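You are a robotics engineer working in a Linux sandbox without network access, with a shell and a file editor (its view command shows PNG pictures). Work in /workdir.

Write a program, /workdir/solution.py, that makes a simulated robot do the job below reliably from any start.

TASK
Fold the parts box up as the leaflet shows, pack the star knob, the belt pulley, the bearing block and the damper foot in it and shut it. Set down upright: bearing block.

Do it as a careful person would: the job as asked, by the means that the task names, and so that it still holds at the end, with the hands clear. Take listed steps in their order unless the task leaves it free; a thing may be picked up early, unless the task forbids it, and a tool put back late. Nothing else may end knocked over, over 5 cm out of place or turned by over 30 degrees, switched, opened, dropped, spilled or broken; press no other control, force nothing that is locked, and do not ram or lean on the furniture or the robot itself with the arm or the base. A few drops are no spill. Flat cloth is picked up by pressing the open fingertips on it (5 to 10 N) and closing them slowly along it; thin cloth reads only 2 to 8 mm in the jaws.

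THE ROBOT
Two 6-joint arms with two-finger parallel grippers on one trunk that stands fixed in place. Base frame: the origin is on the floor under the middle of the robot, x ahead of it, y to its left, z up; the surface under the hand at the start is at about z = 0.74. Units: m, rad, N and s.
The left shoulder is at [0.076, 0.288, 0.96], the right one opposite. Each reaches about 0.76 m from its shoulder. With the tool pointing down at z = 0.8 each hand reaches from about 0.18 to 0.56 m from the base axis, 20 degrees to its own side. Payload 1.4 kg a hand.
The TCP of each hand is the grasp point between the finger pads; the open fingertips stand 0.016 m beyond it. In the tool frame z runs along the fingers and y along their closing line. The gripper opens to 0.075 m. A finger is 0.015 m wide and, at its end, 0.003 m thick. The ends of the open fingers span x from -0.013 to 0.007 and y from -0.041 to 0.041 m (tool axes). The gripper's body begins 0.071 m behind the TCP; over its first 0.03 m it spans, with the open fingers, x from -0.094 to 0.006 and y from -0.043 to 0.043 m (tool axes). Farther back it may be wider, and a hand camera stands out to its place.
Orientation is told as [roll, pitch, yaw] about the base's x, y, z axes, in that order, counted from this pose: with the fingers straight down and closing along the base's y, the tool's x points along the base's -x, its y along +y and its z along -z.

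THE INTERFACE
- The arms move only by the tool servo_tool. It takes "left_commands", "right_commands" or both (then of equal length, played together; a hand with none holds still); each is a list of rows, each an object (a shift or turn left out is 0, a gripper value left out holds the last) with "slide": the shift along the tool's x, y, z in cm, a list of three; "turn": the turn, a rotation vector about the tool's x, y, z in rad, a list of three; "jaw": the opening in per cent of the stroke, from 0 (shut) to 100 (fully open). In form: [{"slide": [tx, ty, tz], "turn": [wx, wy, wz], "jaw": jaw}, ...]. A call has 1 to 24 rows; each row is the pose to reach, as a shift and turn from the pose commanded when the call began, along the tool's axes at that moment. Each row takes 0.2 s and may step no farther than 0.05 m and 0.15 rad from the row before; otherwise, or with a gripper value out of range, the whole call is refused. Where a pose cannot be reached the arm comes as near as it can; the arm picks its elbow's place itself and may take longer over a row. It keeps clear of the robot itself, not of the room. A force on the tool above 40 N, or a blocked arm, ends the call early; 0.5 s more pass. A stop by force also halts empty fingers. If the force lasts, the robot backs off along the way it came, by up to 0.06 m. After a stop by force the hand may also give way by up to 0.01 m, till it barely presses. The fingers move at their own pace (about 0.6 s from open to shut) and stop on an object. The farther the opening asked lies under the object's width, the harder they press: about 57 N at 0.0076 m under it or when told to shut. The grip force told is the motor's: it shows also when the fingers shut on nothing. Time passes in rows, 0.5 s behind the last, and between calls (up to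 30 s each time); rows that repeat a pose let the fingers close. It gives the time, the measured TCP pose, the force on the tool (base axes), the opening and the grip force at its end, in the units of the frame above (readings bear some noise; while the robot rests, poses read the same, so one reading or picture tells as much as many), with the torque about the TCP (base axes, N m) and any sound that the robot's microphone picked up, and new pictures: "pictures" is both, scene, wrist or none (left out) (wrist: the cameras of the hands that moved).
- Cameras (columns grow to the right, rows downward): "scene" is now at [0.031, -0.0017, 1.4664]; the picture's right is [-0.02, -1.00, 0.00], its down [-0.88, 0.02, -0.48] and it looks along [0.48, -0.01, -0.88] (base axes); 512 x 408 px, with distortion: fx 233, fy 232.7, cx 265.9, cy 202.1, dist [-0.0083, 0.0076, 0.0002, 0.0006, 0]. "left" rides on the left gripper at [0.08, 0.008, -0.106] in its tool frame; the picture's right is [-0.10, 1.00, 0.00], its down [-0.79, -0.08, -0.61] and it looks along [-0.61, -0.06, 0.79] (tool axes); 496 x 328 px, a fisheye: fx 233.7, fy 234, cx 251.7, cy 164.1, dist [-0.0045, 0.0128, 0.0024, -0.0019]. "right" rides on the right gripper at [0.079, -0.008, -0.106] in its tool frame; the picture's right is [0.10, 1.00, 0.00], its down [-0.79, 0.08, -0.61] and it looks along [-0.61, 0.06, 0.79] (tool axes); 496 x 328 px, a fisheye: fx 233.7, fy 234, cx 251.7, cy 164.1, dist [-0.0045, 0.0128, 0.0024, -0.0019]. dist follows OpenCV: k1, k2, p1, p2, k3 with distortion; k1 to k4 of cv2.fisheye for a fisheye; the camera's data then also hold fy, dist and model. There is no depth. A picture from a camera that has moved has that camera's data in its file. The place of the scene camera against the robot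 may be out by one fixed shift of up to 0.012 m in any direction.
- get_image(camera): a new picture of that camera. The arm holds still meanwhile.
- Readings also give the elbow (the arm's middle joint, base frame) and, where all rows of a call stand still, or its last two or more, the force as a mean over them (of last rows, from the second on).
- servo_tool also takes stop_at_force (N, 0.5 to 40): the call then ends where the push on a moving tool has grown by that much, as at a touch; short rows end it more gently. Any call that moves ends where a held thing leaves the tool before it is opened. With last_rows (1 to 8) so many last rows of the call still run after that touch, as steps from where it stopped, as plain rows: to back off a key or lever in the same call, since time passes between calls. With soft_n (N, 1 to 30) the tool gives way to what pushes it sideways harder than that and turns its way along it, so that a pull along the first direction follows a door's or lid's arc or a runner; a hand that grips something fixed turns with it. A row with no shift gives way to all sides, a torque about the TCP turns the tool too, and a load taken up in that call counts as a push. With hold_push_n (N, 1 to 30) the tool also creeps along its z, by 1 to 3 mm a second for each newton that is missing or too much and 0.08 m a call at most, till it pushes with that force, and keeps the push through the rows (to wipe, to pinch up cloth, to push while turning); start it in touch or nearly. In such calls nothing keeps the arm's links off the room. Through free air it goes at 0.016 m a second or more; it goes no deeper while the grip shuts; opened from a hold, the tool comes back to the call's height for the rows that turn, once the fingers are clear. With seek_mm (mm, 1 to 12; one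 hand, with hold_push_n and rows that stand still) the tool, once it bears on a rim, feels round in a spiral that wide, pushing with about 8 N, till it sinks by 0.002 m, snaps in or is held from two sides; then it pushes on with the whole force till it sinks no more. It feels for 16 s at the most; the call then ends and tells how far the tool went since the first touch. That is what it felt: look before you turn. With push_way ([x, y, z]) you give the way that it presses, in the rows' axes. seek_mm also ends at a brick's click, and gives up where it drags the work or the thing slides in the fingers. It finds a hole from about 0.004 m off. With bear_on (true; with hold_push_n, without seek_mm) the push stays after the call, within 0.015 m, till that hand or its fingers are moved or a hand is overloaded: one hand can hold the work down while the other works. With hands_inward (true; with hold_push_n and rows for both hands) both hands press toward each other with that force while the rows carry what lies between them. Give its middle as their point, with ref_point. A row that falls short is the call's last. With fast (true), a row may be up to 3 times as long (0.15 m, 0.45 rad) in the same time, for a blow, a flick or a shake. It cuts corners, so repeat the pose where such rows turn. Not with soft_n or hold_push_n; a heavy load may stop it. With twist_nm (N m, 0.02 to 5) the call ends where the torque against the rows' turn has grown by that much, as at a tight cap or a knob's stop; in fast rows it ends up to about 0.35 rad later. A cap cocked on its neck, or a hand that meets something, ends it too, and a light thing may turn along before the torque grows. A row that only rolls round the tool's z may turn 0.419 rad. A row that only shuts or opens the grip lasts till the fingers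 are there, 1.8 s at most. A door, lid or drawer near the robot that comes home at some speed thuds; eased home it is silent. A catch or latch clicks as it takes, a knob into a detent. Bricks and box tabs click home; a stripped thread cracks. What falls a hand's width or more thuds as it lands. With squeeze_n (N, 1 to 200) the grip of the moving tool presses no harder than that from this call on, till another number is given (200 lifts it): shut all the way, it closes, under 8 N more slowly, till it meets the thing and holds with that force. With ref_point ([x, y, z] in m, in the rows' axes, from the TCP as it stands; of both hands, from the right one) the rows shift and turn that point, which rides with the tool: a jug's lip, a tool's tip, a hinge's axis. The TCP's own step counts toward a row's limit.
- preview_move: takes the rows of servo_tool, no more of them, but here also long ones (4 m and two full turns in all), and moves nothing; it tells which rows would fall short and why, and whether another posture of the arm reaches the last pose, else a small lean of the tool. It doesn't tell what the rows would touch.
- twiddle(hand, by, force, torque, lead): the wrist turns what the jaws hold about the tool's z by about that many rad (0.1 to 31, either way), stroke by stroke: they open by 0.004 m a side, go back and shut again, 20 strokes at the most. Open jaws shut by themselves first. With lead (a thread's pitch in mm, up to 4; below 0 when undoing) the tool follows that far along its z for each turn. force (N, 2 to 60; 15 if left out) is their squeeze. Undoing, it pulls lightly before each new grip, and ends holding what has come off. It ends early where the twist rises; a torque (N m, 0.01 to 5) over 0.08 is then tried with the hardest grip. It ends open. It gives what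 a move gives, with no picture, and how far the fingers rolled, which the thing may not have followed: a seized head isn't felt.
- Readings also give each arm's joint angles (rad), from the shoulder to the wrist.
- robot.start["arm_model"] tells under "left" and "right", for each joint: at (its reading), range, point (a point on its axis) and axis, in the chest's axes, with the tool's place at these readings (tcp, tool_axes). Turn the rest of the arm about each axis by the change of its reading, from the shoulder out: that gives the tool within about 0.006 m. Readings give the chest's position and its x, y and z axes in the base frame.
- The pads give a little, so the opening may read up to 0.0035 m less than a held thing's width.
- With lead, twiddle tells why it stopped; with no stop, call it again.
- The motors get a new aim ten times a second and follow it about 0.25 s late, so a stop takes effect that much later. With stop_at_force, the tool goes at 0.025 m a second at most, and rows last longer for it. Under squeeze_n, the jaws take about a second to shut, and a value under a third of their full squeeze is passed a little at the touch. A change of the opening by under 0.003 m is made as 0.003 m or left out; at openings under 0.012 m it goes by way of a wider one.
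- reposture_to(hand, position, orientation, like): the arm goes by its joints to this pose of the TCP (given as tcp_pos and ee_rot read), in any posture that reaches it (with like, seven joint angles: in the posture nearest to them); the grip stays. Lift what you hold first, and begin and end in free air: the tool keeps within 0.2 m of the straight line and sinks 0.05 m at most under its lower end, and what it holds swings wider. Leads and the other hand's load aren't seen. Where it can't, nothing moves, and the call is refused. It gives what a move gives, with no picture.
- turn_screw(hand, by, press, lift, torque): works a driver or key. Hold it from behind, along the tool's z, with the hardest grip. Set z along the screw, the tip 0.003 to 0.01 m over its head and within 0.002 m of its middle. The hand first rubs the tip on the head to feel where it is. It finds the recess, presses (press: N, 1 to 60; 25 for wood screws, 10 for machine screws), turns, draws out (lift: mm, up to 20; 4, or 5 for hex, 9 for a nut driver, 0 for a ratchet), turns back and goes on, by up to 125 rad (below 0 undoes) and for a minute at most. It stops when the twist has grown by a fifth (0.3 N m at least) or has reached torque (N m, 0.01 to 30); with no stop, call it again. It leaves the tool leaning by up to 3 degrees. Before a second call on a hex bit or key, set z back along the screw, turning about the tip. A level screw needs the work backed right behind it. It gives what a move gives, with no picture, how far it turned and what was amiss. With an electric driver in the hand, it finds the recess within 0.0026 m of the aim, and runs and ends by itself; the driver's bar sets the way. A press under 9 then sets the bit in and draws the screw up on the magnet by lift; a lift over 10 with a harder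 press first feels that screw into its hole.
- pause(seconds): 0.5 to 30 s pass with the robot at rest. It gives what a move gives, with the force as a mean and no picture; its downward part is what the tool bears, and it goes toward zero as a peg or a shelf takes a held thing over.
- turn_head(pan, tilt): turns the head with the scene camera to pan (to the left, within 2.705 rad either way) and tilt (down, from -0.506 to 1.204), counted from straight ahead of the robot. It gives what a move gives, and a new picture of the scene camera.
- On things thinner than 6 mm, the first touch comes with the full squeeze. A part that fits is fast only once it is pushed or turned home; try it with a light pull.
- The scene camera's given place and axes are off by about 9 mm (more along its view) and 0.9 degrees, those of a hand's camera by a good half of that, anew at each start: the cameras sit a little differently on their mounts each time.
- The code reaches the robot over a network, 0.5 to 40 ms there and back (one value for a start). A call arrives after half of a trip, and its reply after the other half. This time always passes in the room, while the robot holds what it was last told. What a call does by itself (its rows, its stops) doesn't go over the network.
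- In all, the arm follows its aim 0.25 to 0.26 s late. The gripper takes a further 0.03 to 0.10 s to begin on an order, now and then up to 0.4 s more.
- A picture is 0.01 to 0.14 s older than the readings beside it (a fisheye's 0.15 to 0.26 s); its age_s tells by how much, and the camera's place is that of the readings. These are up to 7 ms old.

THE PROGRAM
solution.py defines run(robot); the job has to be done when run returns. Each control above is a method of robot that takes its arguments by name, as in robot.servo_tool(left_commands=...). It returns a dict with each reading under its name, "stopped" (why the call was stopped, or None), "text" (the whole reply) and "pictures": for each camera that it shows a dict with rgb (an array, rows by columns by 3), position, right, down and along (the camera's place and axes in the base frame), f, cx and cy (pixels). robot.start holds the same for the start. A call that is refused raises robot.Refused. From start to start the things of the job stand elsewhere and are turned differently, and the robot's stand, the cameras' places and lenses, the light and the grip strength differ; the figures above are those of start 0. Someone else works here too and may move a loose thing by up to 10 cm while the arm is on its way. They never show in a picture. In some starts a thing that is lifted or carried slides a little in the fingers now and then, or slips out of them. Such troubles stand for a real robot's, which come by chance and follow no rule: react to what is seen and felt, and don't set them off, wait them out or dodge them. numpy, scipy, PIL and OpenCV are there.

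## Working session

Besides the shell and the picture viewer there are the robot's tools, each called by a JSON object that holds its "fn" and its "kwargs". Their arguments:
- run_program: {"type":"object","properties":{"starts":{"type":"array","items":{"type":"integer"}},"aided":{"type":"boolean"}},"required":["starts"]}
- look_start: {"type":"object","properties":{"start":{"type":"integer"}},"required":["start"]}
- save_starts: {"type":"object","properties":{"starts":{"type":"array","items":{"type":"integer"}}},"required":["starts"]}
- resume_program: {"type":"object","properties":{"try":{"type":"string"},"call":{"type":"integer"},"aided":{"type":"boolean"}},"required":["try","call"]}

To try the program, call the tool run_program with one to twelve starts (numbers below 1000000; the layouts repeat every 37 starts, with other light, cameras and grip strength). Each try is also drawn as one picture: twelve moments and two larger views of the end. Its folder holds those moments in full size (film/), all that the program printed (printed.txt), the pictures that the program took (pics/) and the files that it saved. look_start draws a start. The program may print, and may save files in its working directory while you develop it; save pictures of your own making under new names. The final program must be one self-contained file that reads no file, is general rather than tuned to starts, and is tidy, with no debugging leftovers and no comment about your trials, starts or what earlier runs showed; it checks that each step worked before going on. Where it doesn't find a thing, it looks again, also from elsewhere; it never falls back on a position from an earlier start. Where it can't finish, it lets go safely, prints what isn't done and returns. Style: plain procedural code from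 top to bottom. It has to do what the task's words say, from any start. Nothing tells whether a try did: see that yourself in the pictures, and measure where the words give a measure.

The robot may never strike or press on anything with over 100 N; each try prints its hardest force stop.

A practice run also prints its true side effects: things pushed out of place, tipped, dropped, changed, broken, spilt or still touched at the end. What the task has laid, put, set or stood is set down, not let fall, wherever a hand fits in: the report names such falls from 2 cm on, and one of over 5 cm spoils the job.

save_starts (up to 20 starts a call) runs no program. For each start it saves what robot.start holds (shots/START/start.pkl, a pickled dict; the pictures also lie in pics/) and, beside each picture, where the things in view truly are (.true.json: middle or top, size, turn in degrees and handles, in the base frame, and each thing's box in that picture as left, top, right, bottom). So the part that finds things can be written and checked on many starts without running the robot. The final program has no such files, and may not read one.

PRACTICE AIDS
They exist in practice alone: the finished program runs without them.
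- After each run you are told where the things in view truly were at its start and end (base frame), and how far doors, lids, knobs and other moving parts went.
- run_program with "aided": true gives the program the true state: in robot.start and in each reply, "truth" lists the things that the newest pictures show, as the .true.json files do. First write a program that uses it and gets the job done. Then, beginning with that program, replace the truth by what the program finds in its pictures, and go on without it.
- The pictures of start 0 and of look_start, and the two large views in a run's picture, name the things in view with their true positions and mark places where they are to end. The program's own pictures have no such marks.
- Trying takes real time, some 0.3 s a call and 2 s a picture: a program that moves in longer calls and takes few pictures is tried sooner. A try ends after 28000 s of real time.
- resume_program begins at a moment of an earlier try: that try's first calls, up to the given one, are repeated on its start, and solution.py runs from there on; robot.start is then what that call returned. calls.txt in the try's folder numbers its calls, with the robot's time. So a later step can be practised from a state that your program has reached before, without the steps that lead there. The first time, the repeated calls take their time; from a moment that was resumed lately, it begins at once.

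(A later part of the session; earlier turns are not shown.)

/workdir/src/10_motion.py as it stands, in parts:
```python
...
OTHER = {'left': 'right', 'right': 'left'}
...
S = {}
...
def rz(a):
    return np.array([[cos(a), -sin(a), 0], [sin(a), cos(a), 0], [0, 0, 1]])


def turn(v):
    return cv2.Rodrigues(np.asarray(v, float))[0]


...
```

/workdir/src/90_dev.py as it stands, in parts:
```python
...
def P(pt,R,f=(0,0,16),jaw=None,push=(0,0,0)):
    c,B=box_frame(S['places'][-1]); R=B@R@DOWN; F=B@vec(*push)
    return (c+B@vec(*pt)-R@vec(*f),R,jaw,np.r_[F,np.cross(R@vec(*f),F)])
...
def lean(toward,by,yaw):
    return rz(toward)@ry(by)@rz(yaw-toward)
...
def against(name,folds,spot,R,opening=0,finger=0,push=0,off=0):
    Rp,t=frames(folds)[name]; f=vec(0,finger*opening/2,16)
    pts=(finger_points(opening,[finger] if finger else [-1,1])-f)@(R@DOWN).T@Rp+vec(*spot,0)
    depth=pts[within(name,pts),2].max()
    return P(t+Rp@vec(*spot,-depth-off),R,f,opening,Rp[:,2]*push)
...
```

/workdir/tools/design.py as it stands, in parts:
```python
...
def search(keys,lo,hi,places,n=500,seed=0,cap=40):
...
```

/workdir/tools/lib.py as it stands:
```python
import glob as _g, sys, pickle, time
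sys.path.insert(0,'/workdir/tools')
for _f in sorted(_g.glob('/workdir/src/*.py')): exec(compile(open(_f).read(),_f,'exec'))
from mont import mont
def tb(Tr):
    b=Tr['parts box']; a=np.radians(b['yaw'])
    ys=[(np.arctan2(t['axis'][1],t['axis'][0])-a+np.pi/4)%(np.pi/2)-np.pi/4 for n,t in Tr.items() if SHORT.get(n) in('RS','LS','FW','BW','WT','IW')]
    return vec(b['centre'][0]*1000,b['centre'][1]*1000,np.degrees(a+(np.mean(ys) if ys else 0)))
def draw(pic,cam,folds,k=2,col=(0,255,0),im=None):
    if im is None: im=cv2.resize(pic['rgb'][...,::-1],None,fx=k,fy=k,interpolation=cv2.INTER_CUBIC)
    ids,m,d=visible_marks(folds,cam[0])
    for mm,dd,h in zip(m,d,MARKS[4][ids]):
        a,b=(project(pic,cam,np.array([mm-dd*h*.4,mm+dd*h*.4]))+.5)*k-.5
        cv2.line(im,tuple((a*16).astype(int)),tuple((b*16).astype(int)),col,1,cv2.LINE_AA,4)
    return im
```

```bash
cd /workdir
cat > tools/d2.py <<'E'
from design import *
F={'left side':90,'right side':90,'left front ear':90,'right front ear':90,'front':90,'rim':90,'inner':90}
for s,w in ((1,'right'),(1,'left'),(-1,'left')):
  h=OTHER[w]; name=('right' if s>0 else 'left')+' back ear'
  def keys(bx,t0,b0,y0,t1,b1,dy,hx,hy,tw,by,hyaw):
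    S['places'][-1][0]=bx
    H=P((hx,hy,3),lean(tw,by,hyaw),jaw=0); out=[]
    for a in (-15,45,100,155):
        t=(a+15)/170; R=turn(np.radians([t0+(t1-t0)*t,b0+(b1-b0)*t,0]))@rz(y0+dy*t)
        f={**F,name:a}; out.append(({h:H,w:against(name,f,(s*110,68.2+36),R,off=1)},f,{w:[name]}))
    return out
  for y in (30,130,240):
    print(s,w,y,end=' '); search(keys,(350,-35,-35,-180,-35,-35,-90,-55,-50,-180,0,-180),(430,35,35,180,35,35,90,55,40,180,45,360),[(400,y,-90)],700)
E
cd tools; time python d2.py
```

```text
1 right 30 [ 430.   30.   13.   52.   10.   19.   87.   15.  -29. -180.   33.   -6.] [((12, 30, 3), 'arms'), ((19, 30, 3), 'r:right side'), ((20, 30, 3), 'ltable'), ((38, 30, 0), 'l:rim')]
1 right 130 [ 367.   23.   -6.   77.   30.   19.   21.  -13.   10. -164.   32.  354.] [((10, 130, 2), 'arms'), ((18, 130, 3), 'r:right side'), ((23, 130, 0), 'ltable'), ((33, 130, 0), 'rreach')]
1 right 240 [ 350.    9.   34. -180.   24.   33.  -57.  -11.   -4. -180.   24.  358.] [((8, 240, 2), 'arms'), ((12, 240, 3), 'r:right side'), ((20, 240, 1), 'rreach'), ((22, 240, 3), 'rtable')]
1 left 30 [398.  20.  -9. 126.  27. -33. -33.  30.  -7. -72.  37.  72.] [((2, 30, 1), 'arms'), ((11, 30, 3), 'r:front'), ((15, 30, 3), 'rtable'), ((20, 30, 0), 'lreach')]
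1 left 130 [ 350.    6.   -7.   27.  -17.  -21.   67.   55.   -1.  -75.   29. -180.] [((13, 130, 3), 'arms'), ((28, 130, 0), 'r:inner'), ((34, 130, 1), 'lreach'), ((37, 130, 0), 'rtable')]
1 left 240 [365. -11.   1. 171.   4.  -1. -33.  -7.  -4. -32.  38. 176.] [((5, 240, 2), 'arms'), ((9, 240, 0), 'rtable'), ((17, 240, 3), 'r:rim'), ((22, 240, 3), 'rreach')]
-1 left 30 [ 374.   -5.  -32.  174.   31.  -23.  -90.   37.  -11.   -9.   31. -180.] [((13, 30, 3), 'l:left side'), ((20, 30, 3), 'arms'), ((25, 30, 3), 'rtable'), ((27, 30, 0), 'ltable')]
-1 left 130 [ 380.   -1.  -26.  143.   -1.  -12.  -73.   41.   10.  -27.   15. -136.] [((20, 130, 3), 'arms'), ((23, 130, 3), 'l:left side'), ((37, 130, 3), 'r:inner'), ((38, 130, 0), 'ltable')]
-1 left 240 [ 350.  -15.   14.  180.   -4.   19.  -11.   27.   26.  -36.   36. -180.] [((15, 240, 3), 'arms'), ((17, 240, 0), 'rtable'), ((21, 240, 3), 'l:left side'), ((35, 240, 0), 'lq4')]
real	2m0.183s
user	1m59.601s
sys	0m0.144s
```

```bash
cd /workdir; ls; wc -l src/*.py exp/*.py tools/*.py
```

```text
__pycache__
exp
pics
runs
shots
solution.py
src
start0
tools
v
  226 src/10_motion.py
  246 src/20_vision.py
  103 src/30_calib.py
   85 src/90_dev.py
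   23 exp/e1.py
   16 exp/e2.py
   22 exp/e3.py
   16 exp/e4.py
   14 exp/e5.py
   19 exp/e6.py
   20 exp/f1.py
   25 exp/f2.py
   38 exp/g0.py
   26 exp/g1.py
   31 exp/g2.py
   29 exp/g3.py
    8 exp/g4.py
   14 exp/h1.py
   31 exp/h2.py
   76 tools/al0.py
   36 tools/cam.py
    6 tools/cl0.py
   43 tools/cl1.py
    9 tools/d1.py
   13 tools/d2.py
   56 tools/design.py
   47 tools/kin.py
   16 tools/layouts.py
   15 tools/lib.py
   18 tools/mont.py
   15 tools/plot.py
   11 tools/show.py
   21 tools/t1.py
   30 tools/t2.py
   40 tools/t3.py
   25 tools/t4.py
   17 tools/t5.py
   19 tools/t6.py
    7 tools/truth.py
 1512 total
```

```bash
cd /workdir; cat src/10_motion.py; cat src/90_dev.py
```

```text
import numpy as np
import cv2
from scipy.ndimage import gaussian_filter1d
from scipy.optimize import least_squares
from scipy.spatial.transform import Rotation as Rot

SIDE = {'left': 1, 'right': -1}
OTHER = {'left': 'right', 'right': 'left'}
TABLE = 740.0
DOWN = np.diag([-1.0, 1.0, -1.0])
LIMITS = np.array([[-2.583, 3.019], [-1.535, 2.059], [0.035, 3.054], [-1.535, 1.535], [0.035, 3.106], [-2.059, 2.059]])
STIFFNESS = np.array([270.0, 330, 280, 20, 22, 10])
FRICTION = np.radians([0.05, 0.2, 0.12, 0.25, 0.29, 0.29])
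S = {}


class Trouble(Exception):
    """A step could not be brought about."""


# ---------------------------------------------------------------- geometry

def vec(*a):
    return np.array(a, float)


def norm(v):
    return np.linalg.norm(v, axis=-1)


def unit(v):
    return np.asarray(v, float) / norm(v)[..., None]


def sin(a):
    return np.sin(np.radians(a))


def cos(a):
    return np.cos(np.radians(a))


def wrap(a):
    return (a + 180) % 360 - 180


def rx(a):
    return np.array([[1, 0, 0], [0, cos(a), -sin(a)], [0, sin(a), cos(a)]])


def ry(a):
    return np.array([[cos(a), 0, sin(a)], [0, 1, 0], [-sin(a), 0, cos(a)]])


def rz(a):
    return np.array([[cos(a), -sin(a), 0], [sin(a), cos(a), 0], [0, 0, 1]])


def turn(v):
    return cv2.Rodrigues(np.asarray(v, float))[0]


def turn_of(R):
    return Rot.from_matrix(R).as_rotvec()


# ---------------------------------------------------------------- arms

def pose_for(hand, q):
    """Tool pose for joint angles (rad)."""
    s, d = SIDE[hand], np.degrees(q)
    base, pitch = rz(-s * d[0]), d[1] + d[2] + d[3]
    wrist = vec(20, 0, 0) + ry(d[1]) @ vec(0, 0, 264) + ry(d[1] + d[2]) @ vec(-60, 0, 245) + ry(pitch) @ vec(0, 0, 74)
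    R = base @ ry(pitch) @ rx(s * (90 - d[4])) @ rz(-s * d[5])
    return vec(60, 300 * s, 960) + base @ wrist + R @ vec(44, 0, 166.3), R


def joints_for(hand, p, R):
    """Joint angles for a tool pose, and their least distance from a limit (below 0: out of reach)."""
    s = SIDE[hand]
    w = p - R @ vec(44, 0, 166.3) - vec(60, 300 * s, 960)
    az = np.arctan2(w[1], w[0])
    L = rz(-np.degrees(az)) @ R
    z = L[:, 2]
    ph = np.arctan2(z[0], z[2]) % (2 * np.pi)
    a, b = np.hypot(w[0], w[1]) - 20 - 74 * np.sin(ph), w[2] - 74 * np.cos(ph)
    l1, l2, d = 264, np.hypot(245, 60), np.hypot(a, b)
    e = np.arccos(np.clip((d * d - l1 * l1 - l2 * l2) / (2 * l1 * l2), -1, 1))
    q2 = np.arctan2(a, b) - np.arctan2(l2 * np.sin(e), l1 + l2 * np.cos(e))
    q3 = e + np.arctan2(60, 245)
    x0 = vec(np.cos(ph), 0, -np.sin(ph))
    q = vec(-s * az, q2, q3, ph - q2 - q3, np.arccos(np.clip(-s * z[1], -1, 1)), s * np.arctan2(L[:, 1] @ x0, L[:, 0] @ x0))
    return q, min((q - LIMITS[:, 0]).min(), (LIMITS[:, 1] - q).min(), (l1 + l2 - d) / 100)


def true_pose(hand, q, cal):
    """Where the tool really is when the motors read q; cal holds joint offsets and a shift of the arm's foot."""
    p, R = pose_for(hand, q + np.radians(cal[:6]))
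    return p + cal[6:9], R


def motor_joints(hand, p, R):
    """What the motors have to read so that the tool really is at p, R, and the least distance from a limit."""
    cal = S['cal'][hand]
    q, room = joints_for(hand, p - cal[6:9], R)
    q = q - np.radians(cal[:6])
    return q, min((q - LIMITS[:, 0]).min(), (LIMITS[:, 1] - q).min(), room + 0.05)


def give(hand, q, load):
    """How far the soft joints yield when the tool exerts a load (force in N, torque about the TCP in N mm)."""
    if not load.any():
        return np.zeros(6)
    p, R = pose_for(hand, q)
    moved = [pose_for(hand, q + step) for step in np.eye(6) * 1e-4]
    return vec(*[np.r_[a - p, (A @ R.T)[[2, 0, 1], [1, 2, 0]]] @ load for a, A in moved]) * 10 / STIFFNESS


def call(name, **args):
    reply = getattr(S['robot'], name)(**args)
    if 'left_tcp_pos' in reply:
        S['read'] = reply
    S['reply'] = reply
    return reply


def read_pose(hand):
    r = S['read']
    return vec(*r[hand + '_tcp_pos']) * 1000, Rot.from_euler('xyz', r[hand + '_ee_rot']).as_matrix() @ DOWN


def read_joints(hand):
    return joints_for(hand, *read_pose(hand))[0]


def where(hand):
    return true_pose(hand, read_joints(hand), S['cal'][hand])


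def aim(hand):
    return true_pose(hand, S['aim'][hand], S['cal'][hand])


def gap(hand):
    return S['read'][hand + '_finger_gap'] * 1000


def force(hand):
    return vec(*S['read'][hand + '_wrist_force'])


def rest_at(hand, q):
    S['aim'][hand], S['sent'][hand], S['load'][hand], S['trim'][hand] = q, pose_for(hand, q), np.zeros(6), np.zeros(6)


def begin(robot):
    S.clear()
    S.update(robot=robot, reply=robot.start, read=robot.start, views=[], touches=[])
    S.update({key: {} for key in ('aim', 'sent', 'load', 'trim', 'lag', 'jaw', 'cal', 'tips')})
    for hand in SIDE:
        rest_at(hand, read_joints(hand))
        S['jaw'][hand], S['cal'][hand], S['tips'][hand], S['lag'][hand] = gap(hand), np.zeros(15), [], np.zeros(6)


def jump(hand, p, R):
    """Go through free air to a pose, by the joints."""
    q = motor_joints(hand, p, R)[0]
    p, R = pose_for(hand, q)
    call('reposture_to', hand=hand, position=(p / 1000).tolist(), orientation=Rot.from_matrix(R @ DOWN).as_euler('xyz').tolist())
    rest_at(hand, q)


def command(hand, p, R, opening, load):
    """The pose to send so that the tool, in spite of friction and softness, is at p, R and exerts the load."""
    q = motor_joints(hand, p, R)[0]
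    S['lag'][hand] = np.clip(S['lag'][hand] + q - S['aim'][hand], -FRICTION, FRICTION)
    S['aim'][hand], S['jaw'][hand], S['load'][hand] = q, opening, load
    return (*pose_for(hand, q + give(hand, q, load) + S['lag'][hand] + S['trim'][hand]), opening)


def move(left=None, right=None, step=30, **options):
    """Play lists of poses (position, rotation, opening, load; None: unchanged); pose i of both lists is reached together."""
    ways = {h: w for h, w in (('left', left), ('right', right)) if w}
    rows = {h: [] for h in ways}
    last = {h: (*aim(h), S['jaw'][h], S['load'][h]) for h in ways}
    for i in range(max(len(w) for w in ways.values())):
        goal = {h: [old if new is None else new for new, old in zip(w[min(i, len(w) - 1)], last[h])] for h, w in ways.items()}
        n = 1
        for h in ways:
            (p0, R0, _, f0), (p1, R1, _, f1) = last[h], goal[h]
            far, angle, load = norm(p1 - p0), norm(turn_of(R0.T @ R1)), norm(f1[:3] - f0[:3])
            n = max(n, int(np.ceil(max(far / step, (far + 5 * load) / 42, (angle + 0.015 * load) / 0.125) - 1e-3)))
        for h in ways:
            (p0, R0, j0, f0), (p1, R1, j1, f1) = last[h], goal[h]
            w = turn_of(R0.T @ R1)
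            rows[h] += [(p0 + (p1 - p0) * t, R0 @ turn(w * t), j0 + (j1 - j0) * t, f0 + (f1 - f0) * t) for t in np.arange(1, n + 1) / n]
        last = goal
    for first in range(0, len(next(iter(rows.values()))), 24):
        args = dict(options)
        for h in ways:
            p0, R0 = S['sent'][h]
            part = [command(h, *row) for row in rows[h][first:first + 24]]
            args[h + '_commands'] = [{'slide': (R0.T @ (p - p0) / 10).tolist(), 'turn': turn_of(R0.T @ R).tolist(),
                                      'jaw': float(np.clip(j / 0.75, 0, 100))} for p, R, j in part]
            S['sent'][h] = part[-1][:2]
        reply = call('servo_tool', **args)
        halted = [h for h in ways if reply['stopped'] or h + ' hand out of reach' in reply['text']]
        for h in halted:
            rest_at(h, read_joints(h))
        if halted:
            return False
    return True


def go(hand, *way, **options):
    return move(**{hand: list(way)}, **options)


def settle(*hands, **options):
    """In free air: take out what the joints still lack of their aim."""
    for hand in hands:
        S['trim'][hand] = np.clip(S['trim'][hand] + S['aim'][hand] - read_joints(hand), -0.015, 0.015)
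    return move(**{hand: [STAY] for hand in hands}, **options)


STAY = (None, None, None, None)


# ---- dev only
import pickle
np.set_printoptions(precision=1, suppress=True, linewidth=170)
SHORT={'parts box '+k:v for k,v in {'right side':'RS','left side':'LS','right front ear':'RFE','left front ear':'LFE','right back ear':'RBE','left back ear':'LBE','front wall':'FW','wall top':'WT','inner wall':'IW','back wall':'BW','lid':'LID','lid flap':'FL','left lid wing':'LW','right lid wing':'RW'}.items()}
def T():
    return {t['name']:t for t in S['reply'].get('truth',[])}
def tbox():
    b=T()['parts box']; a=np.radians(b['yaw'])
    ys=[(np.arctan2(t['axis'][1],t['axis'][0])-a+np.pi/4)%(np.pi/2)-np.pi/4 for n,t in T().items() if SHORT.get(n) in('RS','LS','FW','BW')]
    return vec(b['centre'][0]*1000,b['centre'][1]*1000,np.degrees(a+(np.mean(ys) if ys else 0)))+S.get('err',0)
def ts():
    t=T(); b=t.get('parts box')
    s=f"[{b['centre'][0]*1000:.0f} {b['centre'][1]*1000:.0f} {b['yaw']:.0f}"+(f" z{b['centre'][2]*1000:.0f} t{b['tilt']}" if b['tilt'] else '')+'] ' if b else ''
    return s+' '.join(f"{v}{t[k]['now']:.0f}" for k,v in SHORT.items() if k in t and abs(t[k]['now'])>0.4)
def hs(h):
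    p,R=where(h); a,A=aim(h); B=rz(S['places'][-1][2])
    return f"{h[0]} e{B.T@(p-a)} F{np.round(B.T@force(h)).astype(int)} g{gap(h):.0f}"
def log(tag,*hands):
    snd=[f'{k}:{v}' for k,v in S['reply'].items() if 'sound' in k or 'hear' in k]
    i=S['reply'].get('text','').find('out of reach')
    if i>=0: snd.append('SHORT:'+S['reply']['text'][i-11:i]+S['reply']['text'][i+48:i+125])
    print(tag,*[hs(h) for h in hands],ts(),*snd,'STOP:'+S['reply']['stopped'][:90] if S['reply'].get('stopped') else '')
REC=[]
def rec(cam,tag=''):
    r=S['reply']; p=r['pictures'][cam]
    REC.append(dict(cam=cam,tag=tag,pic={k:v for k,v in p.items() if k not in('light','free')},read={k:v for k,v in S['read'].items() if k not in('pictures','text','truth')},truth=T(),cal=dict(S['cal']),box=S['places'][-1].copy()))
def dump():
    pickle.dump(REC,open('rec.pkl','wb'))
def dev_begin(robot,n):
    begin(robot)
    S['cal'],S['err']=pickle.load(open(f'/workdir/v/cal{n}.pkl','rb'))
    if 'parts box' not in T(): call('get_image',camera='scene')
    S['places']=[tbox()]
def P(pt,R,f=(0,0,16),jaw=None,push=(0,0,0)):
    c,B=box_frame(S['places'][-1]); R=B@R@DOWN; F=B@vec(*push)
    return (c+B@vec(*pt)-R@vec(*f),R,jaw,np.r_[F,np.cross(R@vec(*f),F)])
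def tip(h,f=(0,0,16)):
    c,B=box_frame(S['places'][-1]); p,R=where(h)
    return B.T@(p+R@vec(*f)-c)
def park(h):
    go(h,(vec(250,400*SIDE[h],970),DOWN,None,np.zeros(6)))
def lean(toward,by,yaw):
    return rz(toward)@ry(by)@rz(yaw-toward)
def dev_start(robot,n,cal=None):
    dev_begin(robot,n)
    for h in SIDE: jump(h,*where(h))
def look():
    call('get_image',camera='scene'); S['places']=[tbox()]
def ang(n):
    t=T().get('parts box '+n); return t['now'] if t else None
def finger_points(opening, which):
    h,u,v=[a.ravel() for a in np.meshgrid(np.arange(0,72,1.5),np.linspace(0,1,8),[0,1])]
    return np.vstack([np.stack([6-u*(13+h),s*(opening/2+v*(2.6+0.27*h)),16-h],1) for s in which])
def within(name,pts,slack=0):
    o=np.array(PANELS[name][3],float)
    if name=='inner': o=o[[0,1,10,11]]
    way=unit(np.roll(o,-1,0)-o); d=pts[:,None,:2]-o
    return (way[:,0]*d[...,1]-way[:,1]*d[...,0]>-slack).all(1)
def against(name,folds,spot,R,opening=0,finger=0,push=0,off=0):
    Rp,t=frames(folds)[name]; f=vec(0,finger*opening/2,16)
    pts=(finger_points(opening,[finger] if finger else [-1,1])-f)@(R@DOWN).T@Rp+vec(*spot,0)
    depth=pts[within(name,pts),2].max()
    return P(t+Rp@vec(*spot,-depth-off),R,f,opening,Rp[:,2]*push)
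def corner(R,y=0):
    return min(((6,y,16),(-7,y,16)),key=lambda f:(R@DOWN@f)[2])
def via(h,pose):
    p,R=aim(h); go(h,(vec(*p[:2],max(p[2],860)),None,None,np.zeros(6)))
    jump(h,*pose[:2])
def swung(pose,about,Q,shift=(0,0,0),push=None):
    c,B=box_frame(S['places'][-1]); o=c+B@vec(*about); W=B@Q@B.T
    return (o+W@(pose[0]-o)+B@vec(*shift),W@pose[1],None,pose[3] if push is None else np.r_[B@vec(*push),0,0,0])
_move=move
def move(*a,**k):
    ok=_move(*a,**k)
    if not ok and not S.get('lax') and 'stop_at_force' not in k:
        log('HALT'); raise Trouble('halt')
    return ok
_call=call
def call(name,**a):
    r=_call(name,**a)
    for l in r.get('text','').splitlines():
        if any(w in l.lower() for w in ('click','sound','heard','thud','micro')): print('  SOUND',l[:120])
    return r
```

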